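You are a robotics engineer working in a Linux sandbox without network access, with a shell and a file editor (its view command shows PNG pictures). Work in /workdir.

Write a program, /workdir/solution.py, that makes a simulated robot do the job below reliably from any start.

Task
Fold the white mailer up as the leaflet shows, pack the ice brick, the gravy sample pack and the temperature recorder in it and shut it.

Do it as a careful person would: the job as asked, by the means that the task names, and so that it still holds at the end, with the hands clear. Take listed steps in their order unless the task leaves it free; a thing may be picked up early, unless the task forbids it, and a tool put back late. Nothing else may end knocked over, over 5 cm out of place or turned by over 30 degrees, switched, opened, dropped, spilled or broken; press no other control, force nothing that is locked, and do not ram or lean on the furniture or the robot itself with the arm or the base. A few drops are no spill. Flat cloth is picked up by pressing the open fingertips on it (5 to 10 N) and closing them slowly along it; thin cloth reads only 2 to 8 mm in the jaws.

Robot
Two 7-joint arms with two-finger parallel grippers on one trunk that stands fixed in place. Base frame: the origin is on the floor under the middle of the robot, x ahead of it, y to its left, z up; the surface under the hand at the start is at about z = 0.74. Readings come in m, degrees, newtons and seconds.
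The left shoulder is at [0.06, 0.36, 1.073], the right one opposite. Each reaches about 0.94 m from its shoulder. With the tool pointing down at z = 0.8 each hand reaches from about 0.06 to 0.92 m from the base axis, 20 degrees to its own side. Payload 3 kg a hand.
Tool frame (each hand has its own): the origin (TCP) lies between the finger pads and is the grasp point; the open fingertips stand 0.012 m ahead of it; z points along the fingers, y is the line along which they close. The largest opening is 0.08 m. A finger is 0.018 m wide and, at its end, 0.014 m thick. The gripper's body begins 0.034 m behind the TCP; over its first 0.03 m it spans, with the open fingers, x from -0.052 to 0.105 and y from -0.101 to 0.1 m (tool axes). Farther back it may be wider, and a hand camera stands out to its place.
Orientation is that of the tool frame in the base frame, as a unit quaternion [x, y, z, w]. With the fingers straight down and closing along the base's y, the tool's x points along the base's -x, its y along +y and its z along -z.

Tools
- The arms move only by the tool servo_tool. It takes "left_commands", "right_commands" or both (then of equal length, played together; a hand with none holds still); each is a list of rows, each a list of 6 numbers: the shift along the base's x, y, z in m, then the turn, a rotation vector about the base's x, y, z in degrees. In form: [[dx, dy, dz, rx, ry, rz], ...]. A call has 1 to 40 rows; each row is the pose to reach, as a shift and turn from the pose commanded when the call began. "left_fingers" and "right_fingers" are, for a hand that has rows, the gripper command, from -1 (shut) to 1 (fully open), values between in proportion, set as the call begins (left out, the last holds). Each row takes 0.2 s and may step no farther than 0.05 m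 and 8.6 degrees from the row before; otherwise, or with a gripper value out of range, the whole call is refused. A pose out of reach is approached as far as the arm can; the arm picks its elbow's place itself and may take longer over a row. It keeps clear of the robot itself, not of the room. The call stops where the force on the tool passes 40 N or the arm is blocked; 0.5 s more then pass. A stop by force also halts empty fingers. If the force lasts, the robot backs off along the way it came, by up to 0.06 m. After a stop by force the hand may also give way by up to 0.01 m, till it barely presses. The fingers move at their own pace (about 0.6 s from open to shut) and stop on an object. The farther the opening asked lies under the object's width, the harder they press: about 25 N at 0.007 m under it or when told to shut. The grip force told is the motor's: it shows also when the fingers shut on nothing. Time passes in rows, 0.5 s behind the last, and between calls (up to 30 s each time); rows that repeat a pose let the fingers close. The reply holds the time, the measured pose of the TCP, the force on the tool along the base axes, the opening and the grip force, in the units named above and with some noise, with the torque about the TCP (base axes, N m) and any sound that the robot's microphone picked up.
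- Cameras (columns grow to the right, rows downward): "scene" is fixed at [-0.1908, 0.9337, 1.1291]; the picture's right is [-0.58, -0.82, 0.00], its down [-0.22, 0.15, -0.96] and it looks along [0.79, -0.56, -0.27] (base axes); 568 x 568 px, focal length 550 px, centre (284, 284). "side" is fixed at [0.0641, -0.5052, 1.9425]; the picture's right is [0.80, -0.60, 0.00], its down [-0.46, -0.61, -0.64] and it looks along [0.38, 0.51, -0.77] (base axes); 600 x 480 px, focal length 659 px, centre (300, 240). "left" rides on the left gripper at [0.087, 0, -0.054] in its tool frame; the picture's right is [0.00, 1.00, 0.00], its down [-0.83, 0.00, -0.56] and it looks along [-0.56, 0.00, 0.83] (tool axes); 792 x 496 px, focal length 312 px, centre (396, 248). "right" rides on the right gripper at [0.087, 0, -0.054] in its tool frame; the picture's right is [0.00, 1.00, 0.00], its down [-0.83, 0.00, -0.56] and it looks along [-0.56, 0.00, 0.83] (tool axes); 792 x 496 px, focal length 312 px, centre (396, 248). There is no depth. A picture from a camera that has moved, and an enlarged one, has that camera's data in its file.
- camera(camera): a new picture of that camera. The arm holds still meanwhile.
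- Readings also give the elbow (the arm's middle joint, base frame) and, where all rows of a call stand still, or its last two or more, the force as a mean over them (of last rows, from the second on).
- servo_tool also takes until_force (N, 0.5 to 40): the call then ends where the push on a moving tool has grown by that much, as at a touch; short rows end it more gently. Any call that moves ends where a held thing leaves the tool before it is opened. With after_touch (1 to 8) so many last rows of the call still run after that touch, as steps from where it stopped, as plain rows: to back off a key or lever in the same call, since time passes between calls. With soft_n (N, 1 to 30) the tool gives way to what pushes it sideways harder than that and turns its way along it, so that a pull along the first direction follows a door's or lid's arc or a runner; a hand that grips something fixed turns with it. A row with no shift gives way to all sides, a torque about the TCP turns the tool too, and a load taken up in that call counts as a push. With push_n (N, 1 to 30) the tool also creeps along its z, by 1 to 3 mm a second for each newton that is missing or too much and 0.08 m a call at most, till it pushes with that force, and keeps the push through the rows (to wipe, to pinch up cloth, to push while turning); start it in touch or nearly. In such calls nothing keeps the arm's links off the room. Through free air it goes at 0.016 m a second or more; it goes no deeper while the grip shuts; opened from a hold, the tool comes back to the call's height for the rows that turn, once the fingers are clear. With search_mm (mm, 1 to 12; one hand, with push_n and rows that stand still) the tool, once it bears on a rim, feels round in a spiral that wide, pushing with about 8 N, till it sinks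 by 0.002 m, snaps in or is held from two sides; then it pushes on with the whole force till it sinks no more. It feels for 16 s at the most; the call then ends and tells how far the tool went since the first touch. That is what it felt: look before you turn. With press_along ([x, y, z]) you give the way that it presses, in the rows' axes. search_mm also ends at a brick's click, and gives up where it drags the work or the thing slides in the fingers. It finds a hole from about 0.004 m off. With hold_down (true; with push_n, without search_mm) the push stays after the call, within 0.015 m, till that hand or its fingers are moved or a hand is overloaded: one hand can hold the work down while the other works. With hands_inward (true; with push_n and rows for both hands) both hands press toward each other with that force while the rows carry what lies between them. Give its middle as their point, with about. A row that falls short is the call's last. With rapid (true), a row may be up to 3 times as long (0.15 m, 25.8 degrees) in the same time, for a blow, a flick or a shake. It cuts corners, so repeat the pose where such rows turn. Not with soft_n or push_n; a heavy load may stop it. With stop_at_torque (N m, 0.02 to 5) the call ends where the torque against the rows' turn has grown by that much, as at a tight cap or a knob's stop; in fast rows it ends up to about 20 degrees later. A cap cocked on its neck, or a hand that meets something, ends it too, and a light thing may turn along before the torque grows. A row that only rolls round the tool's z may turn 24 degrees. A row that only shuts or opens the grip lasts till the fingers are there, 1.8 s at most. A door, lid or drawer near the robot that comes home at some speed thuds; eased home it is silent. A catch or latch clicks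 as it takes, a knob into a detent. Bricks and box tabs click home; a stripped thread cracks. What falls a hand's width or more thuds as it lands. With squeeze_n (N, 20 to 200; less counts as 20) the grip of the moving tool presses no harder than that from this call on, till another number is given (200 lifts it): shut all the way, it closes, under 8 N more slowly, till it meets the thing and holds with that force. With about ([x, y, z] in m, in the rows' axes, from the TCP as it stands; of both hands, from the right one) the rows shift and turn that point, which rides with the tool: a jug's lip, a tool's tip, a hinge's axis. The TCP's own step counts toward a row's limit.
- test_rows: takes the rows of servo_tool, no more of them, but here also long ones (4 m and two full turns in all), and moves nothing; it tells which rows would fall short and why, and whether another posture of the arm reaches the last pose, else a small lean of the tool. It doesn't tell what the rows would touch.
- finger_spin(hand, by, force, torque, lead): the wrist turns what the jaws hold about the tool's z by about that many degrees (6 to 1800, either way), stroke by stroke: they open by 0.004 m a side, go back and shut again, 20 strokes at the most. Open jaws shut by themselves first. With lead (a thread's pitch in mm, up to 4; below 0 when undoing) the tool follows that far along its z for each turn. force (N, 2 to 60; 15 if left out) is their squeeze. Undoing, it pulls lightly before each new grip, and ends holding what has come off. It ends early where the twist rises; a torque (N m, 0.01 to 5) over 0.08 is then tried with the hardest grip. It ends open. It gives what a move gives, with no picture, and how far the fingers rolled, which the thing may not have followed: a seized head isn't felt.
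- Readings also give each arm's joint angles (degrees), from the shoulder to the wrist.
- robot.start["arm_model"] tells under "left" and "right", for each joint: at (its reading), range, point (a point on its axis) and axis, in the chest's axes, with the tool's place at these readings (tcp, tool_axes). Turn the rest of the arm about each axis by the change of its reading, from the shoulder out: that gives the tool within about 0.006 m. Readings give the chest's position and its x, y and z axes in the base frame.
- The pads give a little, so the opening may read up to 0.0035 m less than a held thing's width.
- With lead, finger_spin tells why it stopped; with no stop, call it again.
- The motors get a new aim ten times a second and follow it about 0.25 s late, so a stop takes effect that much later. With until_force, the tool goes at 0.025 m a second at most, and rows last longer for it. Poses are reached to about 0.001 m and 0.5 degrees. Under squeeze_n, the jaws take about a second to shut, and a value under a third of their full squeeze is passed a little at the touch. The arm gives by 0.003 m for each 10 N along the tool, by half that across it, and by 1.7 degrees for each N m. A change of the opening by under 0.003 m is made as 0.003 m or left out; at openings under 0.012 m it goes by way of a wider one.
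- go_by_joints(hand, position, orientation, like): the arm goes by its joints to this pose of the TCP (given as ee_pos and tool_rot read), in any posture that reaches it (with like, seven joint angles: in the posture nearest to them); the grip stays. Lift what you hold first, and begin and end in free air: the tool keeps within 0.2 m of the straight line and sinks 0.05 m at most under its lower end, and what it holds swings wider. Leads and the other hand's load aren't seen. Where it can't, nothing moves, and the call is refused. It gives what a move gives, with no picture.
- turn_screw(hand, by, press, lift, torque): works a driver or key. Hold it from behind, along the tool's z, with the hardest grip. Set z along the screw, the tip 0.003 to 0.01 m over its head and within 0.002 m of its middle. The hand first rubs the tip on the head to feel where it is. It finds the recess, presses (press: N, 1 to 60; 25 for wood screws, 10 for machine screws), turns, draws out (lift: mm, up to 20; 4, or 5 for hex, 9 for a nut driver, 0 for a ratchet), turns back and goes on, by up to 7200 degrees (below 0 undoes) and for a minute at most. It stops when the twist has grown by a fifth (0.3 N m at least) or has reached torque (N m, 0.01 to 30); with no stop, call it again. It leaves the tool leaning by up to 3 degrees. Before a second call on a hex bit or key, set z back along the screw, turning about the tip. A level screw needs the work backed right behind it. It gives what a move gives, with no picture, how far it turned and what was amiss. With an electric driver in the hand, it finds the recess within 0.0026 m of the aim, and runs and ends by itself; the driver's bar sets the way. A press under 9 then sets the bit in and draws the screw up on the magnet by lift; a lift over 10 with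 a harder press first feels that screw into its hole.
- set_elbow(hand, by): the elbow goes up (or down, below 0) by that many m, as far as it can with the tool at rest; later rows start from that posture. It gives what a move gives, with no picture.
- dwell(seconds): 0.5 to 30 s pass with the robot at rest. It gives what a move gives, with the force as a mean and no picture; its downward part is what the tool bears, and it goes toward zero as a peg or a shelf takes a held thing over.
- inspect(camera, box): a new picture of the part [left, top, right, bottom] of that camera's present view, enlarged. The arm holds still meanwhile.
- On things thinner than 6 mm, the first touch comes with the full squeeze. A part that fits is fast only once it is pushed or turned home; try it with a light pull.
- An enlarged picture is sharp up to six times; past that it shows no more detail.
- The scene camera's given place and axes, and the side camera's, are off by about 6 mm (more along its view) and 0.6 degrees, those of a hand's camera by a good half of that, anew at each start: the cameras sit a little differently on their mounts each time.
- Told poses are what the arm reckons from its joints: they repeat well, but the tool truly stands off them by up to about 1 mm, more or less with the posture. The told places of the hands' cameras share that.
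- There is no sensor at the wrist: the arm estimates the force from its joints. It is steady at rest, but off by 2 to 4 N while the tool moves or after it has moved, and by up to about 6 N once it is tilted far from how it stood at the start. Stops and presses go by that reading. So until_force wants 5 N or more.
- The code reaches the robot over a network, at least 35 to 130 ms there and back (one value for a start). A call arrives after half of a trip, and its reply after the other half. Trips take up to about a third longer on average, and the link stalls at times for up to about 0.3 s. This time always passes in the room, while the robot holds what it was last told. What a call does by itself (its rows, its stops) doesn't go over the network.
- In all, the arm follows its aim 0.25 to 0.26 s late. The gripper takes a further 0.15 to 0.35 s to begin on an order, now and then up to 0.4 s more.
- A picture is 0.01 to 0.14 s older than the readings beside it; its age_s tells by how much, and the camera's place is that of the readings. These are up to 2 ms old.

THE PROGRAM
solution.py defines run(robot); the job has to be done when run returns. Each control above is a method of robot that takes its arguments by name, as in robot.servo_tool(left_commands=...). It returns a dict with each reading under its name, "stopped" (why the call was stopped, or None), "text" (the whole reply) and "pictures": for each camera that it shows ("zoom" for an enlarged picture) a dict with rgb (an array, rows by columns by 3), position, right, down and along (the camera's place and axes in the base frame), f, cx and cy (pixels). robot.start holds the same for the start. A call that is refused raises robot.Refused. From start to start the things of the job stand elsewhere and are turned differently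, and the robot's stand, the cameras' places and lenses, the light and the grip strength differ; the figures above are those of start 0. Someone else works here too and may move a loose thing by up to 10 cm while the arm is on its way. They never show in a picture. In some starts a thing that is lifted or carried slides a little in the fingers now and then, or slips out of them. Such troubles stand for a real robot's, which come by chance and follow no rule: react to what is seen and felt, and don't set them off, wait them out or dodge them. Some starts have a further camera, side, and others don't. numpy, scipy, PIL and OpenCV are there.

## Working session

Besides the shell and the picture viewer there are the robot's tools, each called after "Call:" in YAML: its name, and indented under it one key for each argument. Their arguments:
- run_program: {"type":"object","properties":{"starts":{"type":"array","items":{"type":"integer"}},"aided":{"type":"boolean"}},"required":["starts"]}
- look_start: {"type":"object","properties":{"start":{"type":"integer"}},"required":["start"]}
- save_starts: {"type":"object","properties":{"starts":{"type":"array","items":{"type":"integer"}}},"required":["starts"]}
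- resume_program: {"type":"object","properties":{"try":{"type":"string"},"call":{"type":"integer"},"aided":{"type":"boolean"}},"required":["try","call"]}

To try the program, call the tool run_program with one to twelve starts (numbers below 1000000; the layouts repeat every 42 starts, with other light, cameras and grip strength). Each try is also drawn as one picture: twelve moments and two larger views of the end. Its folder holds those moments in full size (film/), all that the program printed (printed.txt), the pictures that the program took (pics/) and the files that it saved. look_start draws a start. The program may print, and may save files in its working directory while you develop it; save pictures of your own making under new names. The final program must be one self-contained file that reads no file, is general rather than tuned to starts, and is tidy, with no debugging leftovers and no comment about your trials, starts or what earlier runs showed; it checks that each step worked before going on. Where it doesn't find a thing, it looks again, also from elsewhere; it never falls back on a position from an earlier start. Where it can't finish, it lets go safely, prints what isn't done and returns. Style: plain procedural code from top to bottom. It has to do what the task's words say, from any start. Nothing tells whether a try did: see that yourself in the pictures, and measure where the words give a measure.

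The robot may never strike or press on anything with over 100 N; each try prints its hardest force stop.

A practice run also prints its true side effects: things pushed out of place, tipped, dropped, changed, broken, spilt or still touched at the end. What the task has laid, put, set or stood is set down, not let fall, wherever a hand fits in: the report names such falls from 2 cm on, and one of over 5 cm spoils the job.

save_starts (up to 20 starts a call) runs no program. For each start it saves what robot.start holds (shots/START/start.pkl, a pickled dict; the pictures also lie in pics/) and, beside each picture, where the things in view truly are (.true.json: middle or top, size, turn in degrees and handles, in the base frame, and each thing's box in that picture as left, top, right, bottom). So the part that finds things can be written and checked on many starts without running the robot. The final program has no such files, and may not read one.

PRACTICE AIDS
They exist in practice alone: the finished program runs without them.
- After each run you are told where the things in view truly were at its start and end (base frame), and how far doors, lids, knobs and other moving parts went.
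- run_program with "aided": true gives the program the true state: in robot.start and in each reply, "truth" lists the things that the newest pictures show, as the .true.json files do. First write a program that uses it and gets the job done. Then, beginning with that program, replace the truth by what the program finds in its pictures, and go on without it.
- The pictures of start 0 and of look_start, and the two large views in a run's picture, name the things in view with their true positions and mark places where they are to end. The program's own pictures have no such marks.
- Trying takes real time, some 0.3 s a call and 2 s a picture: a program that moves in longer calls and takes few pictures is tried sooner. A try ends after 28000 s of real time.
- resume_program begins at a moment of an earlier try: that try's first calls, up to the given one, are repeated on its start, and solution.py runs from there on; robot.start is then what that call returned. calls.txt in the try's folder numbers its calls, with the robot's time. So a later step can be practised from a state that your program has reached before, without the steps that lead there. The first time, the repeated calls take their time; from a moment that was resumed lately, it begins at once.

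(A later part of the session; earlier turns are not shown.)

```bash
cd /workdir && sed -n 1160,1560p dev/sol.py
```

```text
    go(worker, way + [front_face(worker, a, lean(a), y) for a in range(75, 111, 5)], rest=2)
    dwell(6)
    go(worker, [front_face(worker, a, lean(a), y) for a in range(110, 60, -10)])
    go(worker, ready, step=15)
    go(worker, way_in[::-1] + [HOME[worker]])
    unpress(holder)
    with suppress(OutOfReach):
        go(holder, high)
    go_home(holder)
    go_home(worker)


def front_is_up():
    look(RIGHT)
    return S.folds['front'] > 45


def crease_back():
    """With the lid held down, flips the floor up by its front wall; laid back, the floor raises the back wall."""
    def flipped(flip):
        return front_grip(LEFT, np.interp(flip, (0, 15, 30, 45, 60, 75, 90, 100), (102, 97, 85, 70, 55, 38, 23, 15)), flip, 0,
                          np.interp(flip, (0, 15, 45, 90), (0, 1.5, 2, 1.5)))

    if np.linalg.norm(spot(-75, FRONT_GRIP, 0)[:2] - SHOULDER[LEFT]) < 410:       # too near for the left wrist
        hold_front(RIGHT, off_leaflet(CREASE_PLACE))
        release_front(RIGHT)
    hold_front(LEFT, off_leaflet(CREASE_PLACE))
    press(RIGHT, 225, 0, -50, 22, -50, 26, preload=2)
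    expect(back=58, lid=0)
    flips = np.linspace(0, 100, 21)
    with suppress(Setback):         # however far the floor got, it is laid down again
        go(LEFT, [front_grip(LEFT, fold) for fold in (93, 98, 102)] + [flipped(a) for a in flips], step=10, turn=5, rest=2)
        dwell(6)
    if not pinches_card(LEFT):
        raise Setback('the front wall slipped out of the fingers')
    flip = min(flips, key=lambda a: np.linalg.norm((flipped(a) - S.pose[LEFT])[:3]))
    go(LEFT, [flipped(a) for a in np.arange(flip, min(flip, 65) - 1, -5)], step=15, rest=2)
    unpress(RIGHT)
    go(RIGHT, [S.pose[RIGHT] + offset(80, -60, 40), HOME[RIGHT]])
    down = [a for a in (*range(60, 9, -5), 6, 3, 1.5, 0) if a <= flip]
    go(LEFT, [front_grip(LEFT, np.interp(a, (0, 65), (88, 50)), a) for a in down], step=15, rest=2)


def back_is_creased():
    look(RIGHT)
    return S.folds['back'] > 25


def fold_back():
    """With a side wall held down, pushes the back wall over till its ears give way, and holds it there."""
    def pushing(fold):
        q = pose(RIGHT, 0, 0, 0, 180, 90 - np.clip(fold - 63, 2, 84), 0)
        return touching(q, 'back', HALF_FLOOR + np.interp(fold, (65, 118), (165, 56)), 40, {'back': fold}, 50)

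    hold_front(LEFT, push_place())
    go_home(RIGHT)
    go(LEFT, [front_grip(LEFT, fold) for fold in (95, 102, 108)], rest=2)
    dwell(5)
    go(LEFT, [front_grip(LEFT, fold) for fold in (95, 86, 78, 72)])
    release_front(LEFT)
    press(LEFT, 0, 205, 90, 15, 90, 20, height=230)
    expect(back=S.folds['back'])
    look(RIGHT)
    start = min(S.folds['back'] - 6, 80)
    depth = 22.5 + 4 * S.back_pushes
    S.back_pushes += 1
    expect(**{'back': 91, 'lid': 0, 'left back ear': -24, 'right back ear': -24})
    go(RIGHT, raised(pushing(start) + offset(75, -170), 250), 50)
    go(RIGHT, [pushing(start) + offset(75, -30, 30), pushing(start) + offset(30, 0), pushing(start)], step=25)
    go(RIGHT, [pushing(a) for a in np.linspace(start, 138, 19)], step=12, rest=1)
    go(RIGHT, pushing(138) + offset(-0.3 * depth, 0, -depth), step=1.5, rest=3)
    dwell(15)
    go(RIGHT, [pushing(a) for a in np.linspace(138, 75, 10)], step=12)
    go(RIGHT, [S.pose[RIGHT] + offset(70, 0), S.pose[RIGHT] + offset(70, -120, 130)], step=25)
    unpress(LEFT)
    go_home(LEFT)


def back_is_up():
    look(RIGHT)
    return S.folds['back'] > 83


# ---------------------------------------------------------------- ears and side walls

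def swing_ear(hand, wall):
    """Turns one ear in with the shut fingertips."""
    k, end, name = SIGN[hand], 1 if wall == 'back' else -1, f'{hand} {wall} ear'
    q = level(hand, 90 * k - 12 * k * end, 74)

    def at(fold, off=0.0):
        a, b = (touching(q, name, end * x, 133 * k, {name: fold}, off=off) for x in (90, 110))
        return a + (b - a) * (TABLE + 47.5 - a[2]) / (b[2] - a[2])

    start, out = min(0, S.folds[name]), offset(0, 50 * k, 5)
    go(hand, [at(start, 14) + out, at(start, 14)], 0, step=25)
    go(hand, [at(a) for a in np.linspace(start, 95, 10)], step=10, rest=5)
    go(hand, [at(a) for a in np.linspace(95, 50, 4)] + [at(50) + out], step=15)


def fold_ears(hand):
    """Turns both ears of a side in, then drives the open fingers between them to fold them far over."""
    k = SIGN[hand]
    hold_front(OTHER[hand], SIDE_PLACE[hand])
    go(hand, [level(hand, 90 * k, 74, 0, 260 * k, 160), level(hand, 90 * k, 74, 0, 220 * k, 60)])
    S.unsure |= {'back', f'{hand} back ear', f'{hand} front ear'}
    for wall in ('back', 'front'):
        if S.folds[f'{hand} {wall} ear'] < 40:
            swing_ear(hand, wall)
    expect(**{f'{hand} back ear': 82, f'{hand} front ear': 86})
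    go(hand, level(hand, 90 * k, 74, 0, 160 * k, 42), 56, step=25, rest=2)
    go(hand, level(hand, 90 * k, 74, 0, 73.3 * k, 42), step=7, rest=1)
    dwell(15)
    go(hand, [level(hand, 90 * k, 74, 0, 170 * k, 42), level(hand, 90 * k, 74, 0, 230 * k, 120)], step=15)


def ears_are_in(hand):
    look(hand, beside(hand))
    return min(S.folds[f'{hand} back ear'], S.folds[f'{hand} front ear']) > 70


def raise_side(hand):
    """The holding hand tips the mailer so that one finger gets under the side; that finger folds it up and over."""
    other, k = OTHER[hand], SIGN[hand]

    def finger(y, z, lean=38.0):
        return pose(hand, -5, y * k, z, 180, lean, 90 * k, (0, 40 * k, TIP))

    def under(fold):
        return finger(*(V(SIDE_CREASE, HALF_CARD) + 122 * unit(fold) + HALF_CARD * unit(fold - 90)))

    def bending(fold):
        return finger(SIDE_CREASE + 2 - 50 * unit(fold)[1], 72 + 50 * unit(fold)[0] + 0.08 * fold, 38 + 0.2 * fold)

    def tipped(part):
        return swung(front_grip(other, flip=6 * part), spot(0, -SIDE_CREASE * k, 0), (6 * part * k, 0, 0))

    hold_front(other, SIDE_PLACE[hand])
    expect(**{'back': S.folds['back'], f'{hand} outer': 45, f'{hand} top': 23, f'{hand} inner': 2})
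    go(hand, [finger(275, 220), finger(262, 100)], 80)
    move({hand: [finger(262, 60), finger(262, 20)], other: [tipped(0.5), tipped(1)]}, step=20)
    go(hand, finger(262, 13), step=3)
    go(hand, finger(221, 13), step=8)
    move({hand: [under(a) for a in (14, 21, 28)], other: [tipped(part) for part in (0.67, 0.33, 0)]}, step=15)
    go(hand, [under(a) for a in np.linspace(28, 90, 12)], step=12, rest=2)
    go(hand, [bending(a) for a in np.linspace(0, 60, 6)], step=12, rest=2)
    dwell(4)
    go(hand, [bending(30), bending(0), finger(130, 128), finger(175, 135), finger(240, 135)], step=15)


def side_is_up(hand):
    look(hand)
    return S.folds[f'{hand} outer'] > 30


def nudge_back(hand):
    """Pushes the back wall upright by the tuck flap, so that its ear sinks into the side wall's pocket."""
    def at(fold, y=72):
        return touching(level(hand, 90 * SIGN[hand], 74), 'tuck', 280, y * SIGN[hand], {'back': fold})

    start = S.folds['back'] - 10
    go(hand, at(start, 220), 0, step=30)
    go(hand, [at(start, 160), at(start)], step=25)
    go(hand, [at(a) for a in np.linspace(start, 91, 6)], step=15, rest=3)
    go(hand, [at(a) for a in np.linspace(91, 80, 5)] + [at(78, 160)], step=10)
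    go(hand, at(78, 240))


def roll_side(hand):
    """Rolls the inner wall down between the jaws, squeezes the double wall and presses it till its tabs click."""
    k = SIGN[hand]

    def astride(lean, z, gap=46.0, y=100.3):
        return pose(hand, -5, y * k, z, 180, lean, 90 * k, (0, k * gap / 2, TIP))

    hold_front(OTHER[hand], SIDE_PLACE[hand])
    if S.folds['back'] < 86:
        nudge_back(hand)
    clicks = S.clicks
    expect(**{'back': 88, f'{hand} outer': 70, f'{hand} top': 60, f'{hand} inner': 60})
    go(hand, [astride(52, 250, y=270), astride(52, 150, y=260), astride(52, 90, y=250), astride(52, 46, y=225)], 46, step=25)
    go(hand, [astride(52, z, y=y) for y, z in ((170, 46), (135, 50), (115, 54), (100.3, 56))], step=10, rest=1)
    go(hand, [astride(lean, z) for lean, z in ((40, 55), (28, 52), (15, 43), (0, 35))], step=5, turn=4, rest=1)
    go(hand, astride(0, 31, 34), 34, step=2, rest=3)
    go(hand, astride(0, 30, 26), 26, step=2, rest=3)
    go(hand, astride(0, 30, 14), 0, rest=5)
    for attempt in range(6):        # the tabs catch on the floor; each new bite takes them farther
        if opening(hand) > 9.8:
            dwell(0.5 + 2 * attempt)
        if opening(hand) > 9.8:
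            go(hand, astride(0, 30, opening(hand)), opening(hand) + 8, rest=3)
            go(hand, astride(0, 30, 12), 0, rest=5)
    q = S.pose[hand].copy()
    q[:2] += 1.5 * (measured(hand) - q)[:2]
    q[2] = TABLE + 44
    for gap in (9.5, 9.0, 10, 9.3, 9.7, 0, 12, 9.5):
        if S.clicks < clicks + 2:
            go(hand, q, gap, rest=4)
            go(hand, q + offset(0, 0, -11), step=1.5, rest=3)
    go(hand, q, 40, rest=4)
    if S.clicks > clicks:
        go(hand, q + offset(0, 0, -13), step=2, rest=5)
        S.locked.add(hand)
        bind({'back': 89.5, 'front': 89, f'{hand} top': 88, f'{hand} inner': 92, f'{hand} back ear': 90, f'{hand} front ear': 90})
        expect(**{f'{hand} outer': 90})
    go(hand, q + offset(-10, 0, 90), step=15)


def side_is_locked(hand):
    look(hand)
    return hand in S.locked and S.folds[f'{hand} outer'] > 83


def stand_for_packing():
    hand = RIGHT if S.job[RIGHT] == 'front' else LEFT
    hold_front(hand, V(min(PACK_PLACE[0], S.leaflet[0] - 230), *PACK_PLACE[1:]))
    release_front(hand)
    look(RIGHT)
    return True


# ---------------------------------------------------------------- the lid

def fold_tuck():
    """With the left wall held, pinches the tuck flap from the side and turns it about its crease."""
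    hold_side(LEFT)
    expect(back=S.folds['back'], lid=S.folds['lid'])
    look(RIGHT, beside(RIGHT))
    axes, origin = (a[INDEX['lid']] for a in panel_frames(S.place, S.folds))
    crease, upright = origin + axes @ V(242.7, -68, 0), S.folds['back'] + S.folds['lid'] - 90

    def at(fold, out=0.0):
        q = V(*(crease + V(0, 0, 47)), *level(RIGHT, -90, 90)[3:])
        return swung(q, crease, (0, -upright - fold, 0)) + offset(0, -out)

    start = S.folds['tuck']
    expect(tuck=57, lid=S.folds['lid'])
    go(RIGHT, [at(start, 150), at(start, 50)], 40, step=30)
    go(RIGHT, at(start), step=12)
    jaws(RIGHT, 0)
    if not pinches_card(RIGHT):
        raise Setback('the fingers missed the tuck flap')
    go(RIGHT, [at(a) for a in np.linspace(start, 98, 15)], rest=2)
    dwell(8)
    go(RIGHT, [at(a) for a in np.linspace(98, 62, 6)])
    jaws(RIGHT, 40)
    go(RIGHT, [at(62, 60), at(30, 130), at(0, 150)], step=20)


def tuck_is_folded():
    look(RIGHT, beside(RIGHT))
    return S.folds['tuck'] > 45


def fold_wing(hand):
    """With the far wall held, sweeps a wing in with the open jaws and squeezes it against the lid."""
    k, name = SIGN[hand], f'{hand} wing'
    hold_side(OTHER[hand])
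    expect(back=S.folds['back'], lid=S.folds['lid'])
    look(hand, beside(hand))
    back, lid = S.folds['back'], S.folds['back'] + S.folds['lid']
    lid_x = HALF_FLOOR + WALL * unit(back)[0] + 65 * unit(lid)[0] + HALF_CARD

    def astride(y, gap=44.0, dx=0.0, z=135.0):
        return level(hand, 90 * k, 82, lid_x + 2 - gap / 2 + dx, y * k, z)

    def sweeping(fold):
        r, (c, s) = 48 + 8 * fold / 90, unit(fold)
        return astride(87 + r * c + HALF_CARD * s, dx=56 - r * s)

    expect(**{name: 93, 'lid': S.folds['lid']})
    go(hand, [astride(215, dx=68, z=155), astride(135, dx=68)], 44, step=25)
    go(hand, [sweeping(a) for a in np.linspace(0, 90, 9)] + [astride(58)], step=8, rest=1)
    go(hand, astride(58, 19), 16, step=4, rest=4)
    dwell(15)
    go(hand, astride(58), 44, step=4, rest=4)
    go(hand, astride(190), step=15)


def wing_is_folded(hand):
    look(hand, beside(hand))
    return S.folds[f'{hand} wing'] > 85


def shut_lid():
    """The left hand backs the mailer. The right one takes the lid's corner between its jaws, which bends the
    tuck flap in, swings the lid down till the flap is behind the front wall, and presses it home."""
    gap, tuck = 42.0, 113.0
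    release_side(LEFT)
    release_side(RIGHT)
    expect(back=S.folds['back'], lid=S.folds['lid'])
    look(RIGHT)
    hinge = V(HALF_FLOOR, HALF_CARD) + WALL * unit(S.folds['back'])

    def backing(off):
        return touching(level(LEFT, 70, 74), 'back', HALF_FLOOR + 48, 66, {}, off=off)

    def on_lid(fold, reach, tilt):
        x, z = hinge + reach * unit(90 + fold) + HALF_CARD * unit(fold)
        return pose(RIGHT, x, 0, z, -90, tilt, 180, (0, -gap / 2, TIP))

    def corner(fold):
        """How far along the lid one finger lies while the other holds the flap at its angle, and the hand's tilt."""
        tilt = 0.55 * max(fold, 0)
        inset = np.linalg.solve(np.c_[unit(90 + fold), unit(90 + fold + tuck)], gap * unit(180 + tilt))[0]
        return LID + HALF_CARD * np.tan(np.radians(tuck / 2)) - inset, tilt

    visit(LEFT, beside(LEFT), 0)
    go(LEFT, [backing(25) + offset(0, 150, 40), backing(25) + offset(0, 90, 10), backing(15)], step=25)
    go(LEFT, backing(-1), step=4)
    start = S.folds['back'] + S.folds['lid'] - 90
    bind({'tuck': 89, 'left wing': 91, 'right wing': 91})
    expect(lid=90)
    if start < 70:
        reach, tilt = corner(start)
        approach = [on_lid(start, reach, tilt) + offset(x, 0, z) for x, z in turned([(12, 75), (10, 50), (2, 20), (2, 0)], tilt)]
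        travel(RIGHT, approach[0], gap, 265)
        go(RIGHT, approach[1:], step=8, rest=1)
        go(RIGHT, [on_lid(a, *corner(a)) for a in np.r_[np.linspace(start, 50, 11), np.linspace(51, 63, 10)]], step=10, rest=1)
        reach, tilt = corner(63)
        go(RIGHT, [on_lid(63 + 6 * t, reach, tilt * (1 - t)) for t in np.linspace(0, 1, 6)], step=10, rest=1)
    else:
        reach = corner(63)[0]
        travel(RIGHT, on_lid(66, reach, 0), gap, 200)
    go(RIGHT, [on_lid(a, reach, 0) for a in np.linspace(69, 90, 7)], step=8, rest=2)
    go(RIGHT, on_lid(94, reach, 0), step=2, rest=3)
    dwell(15)
    go(RIGHT, [S.pose[RIGHT] + offset(0, 0, z) for z in (10, 60)], step=8)
    go(LEFT, [S.pose[LEFT] + offset(20, 0), S.pose[LEFT] + offset(20, 120, 40)], step=20)
    go_home(LEFT)


def stray_card(view):
    """How many square mm of white, such as a flap that missed the tray, show around the mailer's outline."""
    xs, ys = np.arange(-110, 111), np.arange(-150, 151)
    points = table_grid(xs, ys).reshape(-1, 3)
    pixels = project(view, np.c_[S.place[:2] + turned(points[:, :2], S.place[2]), points[:, 2] + WALL])
    white, card = sample(view.white, pixels), first_hits(view, pixels, S.place, S.folds)[0] >= 0
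    around = cv2.dilate(card.reshape(len(xs), len(ys)).astype(np.uint8), np.ones((11, 11))).ravel() == 0
    return (white[around] > 0.65 * np.nanmedian(white[card])).sum()


def lid_is_shut():
    view = look(RIGHT)
    return S.folds['lid'] > 82 and stray_card(view) < 400


# ---------------------------------------------------------------- the job

def achieve(act, check, *arguments):
    """Does a step till its check passes, three times at the most. A step without a check tells by itself."""
    for _ in range(3):
        for part in (act, check):
            try:
                if part and part(*arguments):
                    return
            except Setback as setback:
                print(f'Setback: {setback}')
                withdraw()
    raise Failure('three attempts failed')


def begin(robot):
    vars(S).update(
        robot=robot, reply=robot.start, pose=dict(HOME), job=dict.fromkeys(HANDS), clicks=0,
        mount={hand: np.zeros(6) for hand in HANDS}, brown={}, leaflet=None, table_corner=None, items={}, aside=set(),
        place=V(510, 200, 0), folds=dict.fromkeys(PANELS, 0.0), unsure=set(), grip=None, locked=set(), bound=set(),
        easing=[V(0, 0, 30)], out_of_reach=set(), back_pushes=0)
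    S.pose = {hand: measured(hand) for hand in HANDS}


def job_steps():
    steps = [('finding the things', survey, None),
             ('making room', clear_table, None),
             ('the front wall', raise_front, front_is_up),
             ('the back crease', crease_back, back_is_creased),
             ('the back wall', fold_back, back_is_up)]
    steps += [(f'the {hand} ears', fold_ears, ears_are_in, hand) for hand in (RIGHT, LEFT)]
    steps += [(f'the {hand} outer wall', raise_side, side_is_up, hand) for hand in (LEFT, RIGHT)]
    steps += [(f'the {hand} inner wall', roll_side, side_is_locked, hand) for hand in (RIGHT, LEFT)]
    steps += [('standing the tray for packing', stand_for_packing, None)]
    steps += [(f'packing the {name}', pack, is_packed, name) for name in SIZE]
    return steps + [('the tuck flap', fold_tuck, tuck_is_folded),
                    ('the right wing', fold_wing, wing_is_folded, RIGHT),
                    ('the left wing', fold_wing, wing_is_folded, LEFT),
                    ('shutting the lid', shut_lid, lid_is_shut)]


def run(robot):
    begin(robot)
    steps = job_steps()
    try:
        while steps:
            achieve(*steps[0][1:])
            steps.pop(0)
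        print('The mailer is folded, packed and shut.')
    except (Failure, robot.Refused) as reason:
        print(f'Stopped: {reason}. Not done: {", ".join(step[0] for step in steps)}.')
    withdraw()
```

```bash
cd /workdir && cat /tmp/w.py; cat dev/brief.sh; cat dev/seg.sh; cat dev/aid.py | head -120
```

```text
import sys; sys.path.insert(0,'/workdir/dev')
import dry2
from dry2 import *
old=Dry.servo_tool; R={}
def servo(s,**k):
    hs=[h for h in HANDS if h+'_commands' in k]; p0=dict(s.p); R0=dict(s.R); w=where()
    if S.folds['back']>80:
        f=dict(S.folds); S.folds.update(back=90,lid=0); C={n:p for n,p in cardpts().items() if 'wing' in n or n in('lid','tuck')}; S.folds.update(f)
        for h in hs:
            g=(k[h+'_fingers']+1)*40 if h+'_fingers' in k else s.g[h]; P=parts(g,sol.SIGN[h])
            for i,r in enumerate(k[h+'_commands']):
                p=(p0[h]+r[:3])*1000; M=(Rot.from_rotvec(r[3:],degrees=True)*R0[h]).as_matrix()
                for n,pts in C.items():
                    for kk,d in sdf(P,(pts-p)@M).items():
                        key=(w[:60],h[0],n)
                        if d<14 and d<R.get(key,(99,))[0]: R[key]=(round(float(d),1),kk,i)
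    return old(s,**k)
Dry.servo_tool=servo
one(13,14)
for k,v in R.items(): print(k,v)
#!/bin/bash
# troubles only
for d in /workdir/runs/$1_*; do echo "--- $(basename $d) $(tail -1 $d/log.txt)"; awk '/^==/{st=$2" "$3} /VISIONFAIL|CHECK.*FAIL|WITHDRAW [^N]|^EXIT|^Trace|Error|!!|REFUSED|STOP.*limit|left the tool/{ if ($0 ~ /roll_side.*left the tool/) next; print "[" st "] " $0}' $d/log.txt | sed -E 's/ tilt0//; s/ moved\[[^]]*\]//; s/ j\[[^]]*\]//g; s/stopped in //; s/approached as far as the arm can: //' | cut -c1-${W:-170} | head -${N:-6}; done
#!/bin/bash
# seg.sh RUN_startN fromcall tocall
awk -v a=$2 -v b=$3 '{ if (match($0,/^ #[0-9]+/)) n=substr($0,3,RLENGTH-2)+0; if (n>=a && n<=b) print }' /workdir/runs/$1/log.txt | grep -v ' camer ' | sed -E 's/ tilt0//; s/ moved\[[^]]*\]//; s/stopped in //; s/ servo / /; s/<[a-z_]+:[0-9]+//; s/the force on the tool //; s/ \(the readings.*//; s/approached as far as the arm can: //' | cut -c1-${W:-170}


# ================================================================ DEV ONLY
import pickle, base64, sys, time, os, copy, traceback, zlib
np.set_printoptions(precision=1, suppress=True, linewidth=250)
LOG = open('log.txt', 'w')
def log(*a):
    print(*a, file=LOG); LOG.flush()
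TN = {'front': 'front wall', 'back': 'back wall', 'lid': 'lid', 'tuck': 'tuck flap'}
for _h in HANDS:
    TN.update({f'{_h} outer': f'{_h} outer wall', f'{_h} top': f'{_h} wall top', f'{_h} inner': f'{_h} inner wall',
               f'{_h} back ear': f'{_h} back ear', f'{_h} front ear': f'{_h} front ear', f'{_h} wing': f'{_h} lid wing'})
def short(n):
    w = n.split()
    return n if len(w) == 1 else w[0][0].upper() + ''.join(x[0] for x in w[1:])
D = SimpleNamespace(truth=None, t=0.0, k=0, n=0)
def where():
    f = sys._getframe(2); o = []
    while f and f.f_code.co_name not in ('achieve', '_achieve', 'run'):
        if f.f_code.co_name not in ('move', 'go', 'call', 'note', 'jaws', 'visit', 'travel', 'dwell'): o.append(f'{f.f_code.co_name}:{f.f_lineno}')
        f = f.f_back
    return '<'.join(o[:2])
class Proxy:
    def __init__(s, r): s.r = r; s.start = r.start; s.Refused = r.Refused
    def __getattr__(s, name):
        def call(**k):
            try: r = getattr(s.r, name)(**k)
            except s.r.Refused as e:
                log('  REFUSED', name, where(), e); raise
            D.n += 1; D.t = r.get('time_s', D.t)
            if 'truth' in r and name in ('camera', 'inspect'): D.truth = {t['name']: t for t in r['truth']}
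            o = f'  #{D.n} {D.t:.0f}s {name[:5]} {where()}'
            if name == 'test_rows': o += ' ' + ('SHORT ' + r['text'][:200].replace('\n', ' ') if 'fall short' in r['text'] else 'ok')
            for h in HANDS:
                if f'{h}_commands' in k and name == 'servo_tool':
                    p = 1000 * np.array(r[f'{h}_ee_pos'])
                    o += f" {h[0]}{len(k[f'{h}_commands'])} m{V(*in_mailer(p), p[2] - TABLE)} F{np.array(r[f'{h}_contact_force'])} g{1000 * r[f'{h}_finger_gap']:.1f}/{r[f'{h}_grip_force']:.0f} j{np.round(r[f'{h}_joint angles']).astype(int).tolist()}".replace(', ', ',')
            if name == 'dwell': o += ''.join(f" g{1000 * r[f'{h}_finger_gap']:.1f}" for h in HANDS)
            if name in ('set_elbow', 'go_by_joints'): o += f" {k['hand'][0]} {np.round(r[k['hand'] + '_joint angles']).astype(int).tolist()} e{1000 * np.array(r[k['hand'] + '_ee_pos']) - S.pose[k['hand']][:3]} {r['text'][:0]}"
            if r.get('stopped'): o += ' STOP ' + str(r['stopped'])[:150]
            for line in r['text'].split('\n'):
                if line.startswith('heard'): o += ' ' + line
                if 'out of reach' in line or 'keep clear' in line or 'fell short' in line: o += ' !! ' + line[:200]
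            log(re.sub(r'\[ +', '[', re.sub(r' +', ' ', o)))
            return r
        return call
def true_state():
    if not D.truth or 'white mailer' not in D.truth: return None, {}
    m = D.truth['white mailer']
    return (V(1000 * m['centre'][0], 1000 * m['centre'][1], wrap(m['yaw'] + 90, S.place[2])),
            {n: D.truth['white mailer ' + t]['now'] for n, t in TN.items() if 'white mailer ' + t in D.truth})
def state():
    d = {k: v for k, v in vars(S).items() if k != 'robot'}
    d['reply'] = {k: v for k, v in S.reply.items() if k not in ('pictures', 'truth', 'arm_model')}
    return copy.deepcopy(d)
def keep(kind, view, **more):
    os.makedirs('views', exist_ok=True)
    v = {k: x for k, x in vars(view).items() if k not in ('rgb', 'white', 'hidden')}
    pickle.dump(dict(view=v, S=state(), truth=D.truth, kind=kind, where=where(), **more), open(f'views/{D.n:04d}_{kind}.pkl', 'wb'))
def snap(tag, cam='scene', keys=None):
    r = S.robot.camera(camera=cam); place, folds = true_state()
    log('S', tag, None if place is None else place - S.place, ' '.join(f'{short(n)}={a:.1f}' for n, a in folds.items() if keys is None or short(n) in keys))
    return r
_fit_mailer = fit_mailer
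def fit_mailer(view, *a):
    keep('mailer', view, args=a)
    names = set(S.unsure); before = dict(S.folds); p0 = S.place.copy(); t = time.time()
    ok = _fit_mailer(view, *a)
    place, folds = true_state()
    o = f'V {view.hand[0]} {"ok" if ok else "VISIONFAIL"} a{agreement(view, S.place, S.folds):.2f}/{len(edge_strengths(view, S.place, S.folds))} {time.time() - t:.0f}s at{S.place} moved{S.place - p0}'
    if place is not None: o += f' err{S.place - place} tilt{D.truth["white mailer"]["tilt"]}'
    for n in PANELS:
        if n in names or (n in folds and abs(folds[n] - S.folds[n]) > 2.5):
            o += f' {short(n)}{"" if n in names else "?"}={S.folds[n]:.0f}' + (f'/{folds[n]:.0f}' if n in folds else '')
    log(re.sub(r'\[ +', '[', re.sub(r' +', ' ', o)))
    if not ok and place is not None and FALLBACK:
        S.place = place; S.folds.update(folds); S.unsure = set(); return True
    return ok
_fit_item = fit_item
def fit_item(view, name):
    keep('item_' + name[0], view, name=name)
    i = _fit_item(view, name); o = f'I {name} {i}'
    if D.truth and name in D.truth:
        t = D.truth[name]; tr = V(1000 * t['centre'][0], 1000 * t['centre'][1], t['yaw'])
        if i is None: o += f' true{tr} box{t.get("box")}'
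        else: d = i - tr; d[2] = wrap(2 * d[2]) / 2; o += f' err{d}'
    log(o); return i
_calibrate = calibrate
def calibrate(views):
    for i, v in enumerate(views): keep(f'cal{i}', v)
    ok = _calibrate(views); place, _ = true_state()
    log('CAL', ok, S.place, None if place is None else S.place - place, {h: S.mount[h].round(2).tolist() for h in HANDS},
        round(float(min(agreement(v, S.place, S.folds) for v in views)), 2), 'table', S.table_corner, 'leaflet', S.leaflet)
    return ok
_is_packed = is_packed
def is_packed(name):
    ok = _is_packed(name); o = f'P {name} {ok}'
    for n in SIZE:
        if D.truth and n in D.truth:
            t = D.truth[n]; c = 1000 * np.array(t['centre']); o += f' {n[0]}{V(*in_mailer(c), c[2] - TABLE, wrap(2 * (t["yaw"] - S.place[2])) / 2, t["tilt"])}'
    log(o); return ok
_withdraw = withdraw
def withdraw():
    e = sys.exc_info()[1]
    log('WITHDRAW', repr(e))
    if e is not None and STRICT and 'not in the fingers' not in str(e) and 'met something' not in str(e) and 'has moved' not in str(e):
        for c in ('scene', LEFT, RIGHT): S.robot.camera(camera=c)
        raise SystemExit
    _withdraw()
_achieve = achieve
def achieve(act, check, *args):
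    if act is move_aside: return _achieve(act, check, *args)
    D.k += 1
    if D.k <= SKIP: return
    pickle.dump(dict(S=state(), k=D.k - 1, n=D.n, t=D.t), open(f'state_{D.k - 1:02d}.pkl', 'wb'))
    if D.k > LAST + 1: raise SystemExit
    log(f'== {D.k - 1} {act.__name__} {args} after call {D.n} t={D.t:.1f}')
    def checked(*a):
        ok = check(*a); log('CHECK', check.__name__, ok if ok else 'FAILED')
        if not ok and STRICT: raise SystemExit
```

```bash
cd /workdir && cat dev/dry2.py
```

```text
# offline dry run of dev/sol.py: reach, arm-arm, hand-hand, table
import sys,json,pickle; sys.path.insert(0,'/workdir/dev')
import numpy as np
from dry import parts,samples,handhand,armarm,Refused,sdf
from kin import fk,ik
from scipy.spatial.transform import Rotation as Rot
import sol
from sol import S,V,HANDS,LEFT,RIGHT,SIZE,wrap
np.set_printoptions(precision=0,suppress=True,linewidth=200)
def where():
    f=sys._getframe(2); o=[]
    while f and f.f_code.co_name not in('achieve','run'):
        if f.f_code.co_name not in('move','go','note','jaws','visit','travel','dwell','<genexpr>'): o.append(f'{f.f_code.co_name}:{f.f_lineno}')
        f=f.f_back
    return '<'.join(o)
CP={}
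def cardpts():
    import cv2
    axes,orig=sol.panel_frames(S.place,S.folds); o={}
    for i,(n,(*_,poly)) in enumerate(sol.PANELS.items()):
        if n not in CP:
            poly=np.array(poly,float); e=[a+(b-a)*t for a,b in zip(poly,np.roll(poly,1,0)) for t in np.linspace(0,1,int(np.linalg.norm(a-b)/8)+2)]
            g=[(x,y) for x in np.arange(poly[:,0].min(),poly[:,0].max(),12) for y in np.arange(poly[:,1].min(),poly[:,1].max(),12) if cv2.pointPolygonTest(poly.astype(np.float32),(x,y),False)>0]
            CP[n]=np.c_[np.array(e+g),np.zeros(len(e)+len(g))]
        o[n]=CP[n]@axes[i].T+orig[i]
    return o
class Dry:
    Refused=Refused
    def __init__(s,n):
        s.start=st=pickle.load(open(f'/workdir/shots/{n}/start.pkl','rb'))
        s.q={h:np.array(st[h+'_joint angles']) for h in HANDS}; s.p={h:np.array(st[h+'_ee_pos']) for h in HANDS}; s.R={h:Rot.from_quat(st[h+'_tool_rot']) for h in HANDS}; s.g={h:80 for h in HANDS}
        s.T={}
        for c in('scene','left','right'):
            for t in json.load(open(f'/workdir/shots/{n}/pics/000_{c}.true.json'))['things']: s.T[t['name']]=t
        s.n=0; s.t=0; s.REP={}
    def rep(s,text=''):
        r={'text':text,'stopped':None,'pictures':s.start['pictures']}
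        for h in HANDS: r.update({h+'_ee_pos':s.p[h],h+'_tool_rot':s.R[h].as_quat(),h+'_contact_force':[0,0,0],h+'_finger_gap':s.g[h]/1000,h+'_elbow':[0,0,1.4],h+'_joint angles':list(s.q[h])})
        return r
    def dwell(s,seconds): s.t+=seconds; return s.rep()
    def set_elbow(s,hand,by):
        for _ in range(12):
            q=s.q[hand].copy(); d=np.clip(q[2]-(0 if abs(q[2])<90 else 160*np.sign(q[2])),-8,8); q[2]-=d; q[0]+=d*.7
            q,e=ik(hand,s.p[hand],s.R[hand],q,iters=30)
            if e<1e-3: s.q[hand]=q
        return s.rep()
    def go_by_joints(s,hand,position,orientation,like):
        q,e=ik(hand,s.p[hand],s.R[hand],like)
        if e>1e-3: raise Refused()
        s.q[hand]=q; return s.rep()
    def hand(s,h): return (s.p[h]*1000,s.R[h].as_matrix(),s.g[h])
    def test_rows(s,**k):
        h=[h for h in HANDS if h+'_commands' in k][0]; q=s.q[h]; p,R=s.p[h],s.R[h]; bad=False
        for r in k[h+'_commands']:
            p1,R1=s.p[h]+r[:3],Rot.from_rotvec(r[3:],degrees=True)*s.R[h]; d=(R1*R.inv()).as_rotvec()
            for t in np.linspace(0,1,7)[1:]: q,e=ik(h,p+(p1-p)*t,Rot.from_rotvec(d*t)*R,q,iters=30)
            bad|=e>1e-3; p,R=p1,R1
        return {'text':'would fall short' if bad else 'ok'}
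    def servo_tool(s,**k):
        s.n+=1; hs=[h for h in HANDS if h+'_commands' in k]; p0=dict(s.p); R0=dict(s.R); W={}; w=where()
        def note(key,v,t):
            if key not in W or v<W[key][0]: W[key]=(v,t)
        for h in HANDS:
            if h+'_fingers' in k:
                s.g[h]=g=(k[h+'_fingers']+1)*40
                if g==0 and 'pinch_front' in w or 'fold_tuck' in w and g==0 and 'hold_side' not in w: s.g[h]=2.5
                if g==0 and('hold_side' in w or 'roll_side' in w and 'nudge' not in w and 'pinch' not in w): s.g[h]=9.2
                if 'pick' in w and g<50: s.g[h]=g+7
        N=len(k[hs[0]+'_commands']); s.t+=N*.2+.6
        assert 1<=N<=40 and all(len(k[h+'_commands'])==N for h in hs),w
        transit=not any(x in w for x in('carry','crease_back','raise_side','roll_side','swing_ear','fold_','shut_lid','lift_front','nudge','press')) or 'look' in w.split('<')[0] or 'pinch' in w or 'hold_side' in w or 'release' in w
        for i in range(N):
            for h in hs:
                r=k[h+'_commands'][i]; p=p0[h]+r[:3]; R=Rot.from_rotvec(r[3:],degrees=True)*R0[h]
                if np.linalg.norm(p-s.p[h])>.05 or np.degrees((R*s.R[h].inv()).magnitude())>8.6: note('STEP',-1,f'row {i} {np.degrees((R*s.R[h].inv()).magnitude()):.1f}')
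                s.p[h],s.R[h]=p,R
            if i%2 and i<N-1: continue
            for h in hs:
                s.q[h],e=ik(h,s.p[h],s.R[h],s.q[h],iters=30)
                if e>1e-3: note(h+' reach',-e*1000,f'row {i}/{N} {s.q[h].round()}')
                if abs(s.q[h][5])<12 and VERB: note(h+' j6',abs(s.q[h][5]),f'row {i} {s.q[h].round()}')
                p,R,g=s.hand(h); P=parts(g,sol.SIGN[h])
                for n,pts in samples(P).items():
                    w_=pts@R.T+p; z=w_[:,2].min()-740
                    if z<6 and not n.startswith(('tip','fin')): note(h+' table',z,n)
                    d=(w_[w_[:,2]<740+230,:2]-S.leaflet).min(1) if S.leaflet is not None else []
                    if len(d) and d.max()>-5: note(h+' leaflet',-d.max(),n)
                if transit and p[2]<740+330:
                    for n,pts in cardpts().items():
                        for kk,d in sdf(P,(pts-p)@R).items():
                            if d<5 and not(kk.startswith(('tip','fin')) and(n=='front' or 'side' in w or 'press' in w)): note(h+' card',d-1.5,kk+'/'+n+f' row {i}/{N}')
            d,t=armarm(s.q['left'],s.q['right'])
            if d<8: note('arm',d,t+f' row {i}/{N} {s.q[LEFT].round()} {s.q[RIGHT].round()}')
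            if np.linalg.norm(s.p['left']-s.p['right'])<.27:
                d,t=handhand(s.hand('left'),s.hand('right'))
                if d<8: note('hand',d,t+f' row {i}/{N}')
        if W:
            D=s.REP.setdefault(w,{})
            for a,b in W.items():
                if a not in D or b[0]<D[a][0]: D[a]=b
        if TRACE and any(t in w.split('<')[0] for t in TRACE): print(w,s.q[LEFT].round(),s.q[RIGHT].round())
        if 'curl_front' in w and N==18: r=s.rep(); r[hs[0]+'_ee_pos']=s.p[hs[0]]+[0,0,.005]; return r
        txt='heard: click, click' if 'roll_side' in w and N==11 else ''
        return s.rep(txt)
CARD=0; VERB=0; TRACE=()
LEAF={0:(870,400)}
def one(n,last=99,place=None):
    r=Dry(n); tp=lambda t,o=0:V(t['centre'][0]*1000,t['centre'][1]*1000,wrap(t['yaw']+o))
    first=[True]
    def fit_mailer(view,*a):
        if first[0]: S.place=tp(r.T['white mailer'],90) if place is None else V(*place); first[0]=False
        S.unsure=set(); return True
    def table(view): S.table_corner=V(380,-330); S.leaflet=V(800,330)
    sol.fit_mailer=fit_mailer; sol.take_picture=lambda h:None; sol.measure_table=table; sol.calibrate=lambda v:True
    sol.fit_item=lambda v,k:S.items[k] if k in S.items else tp(r.T[k])
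    def is_packed(k): sol.look(RIGHT,sol.pose(RIGHT,-15,-20,290,-90)); return True
    sol.is_packed=is_packed; sol.stray_card=lambda v:0
    sol.begin(r); steps=sol.job_steps()
    out=[]
    try:
        for st in steps[:last+1]: sol.achieve(*st[1:])
        sol.withdraw()
    except sol.Failure as e: out.append(f'FAIL {st[0]}')
    out+= [f'  {w} '+'; '.join(f'{a} {b[0]:.0f} {b[1]}' for a,b in W.items()) for w,W in r.REP.items() if CARD or not all('card' in a for a in W)][:7]
    return f'start {n} {tp(r.T["white mailer"],90) if place is None else place} calls {r.n} t {r.t:.0f}\n'+'\n'.join(out)
def job(a): return one(*a)
if __name__=='__main__':
    from multiprocessing import Pool
    last=int(sys.argv[1])
    import os; exec(os.environ.get('SET',''))
    for o in Pool(2,maxtasksperchild=1).imap(job,[(int(n),last) for n in sys.argv[2:]]): print(o,flush=True)
```

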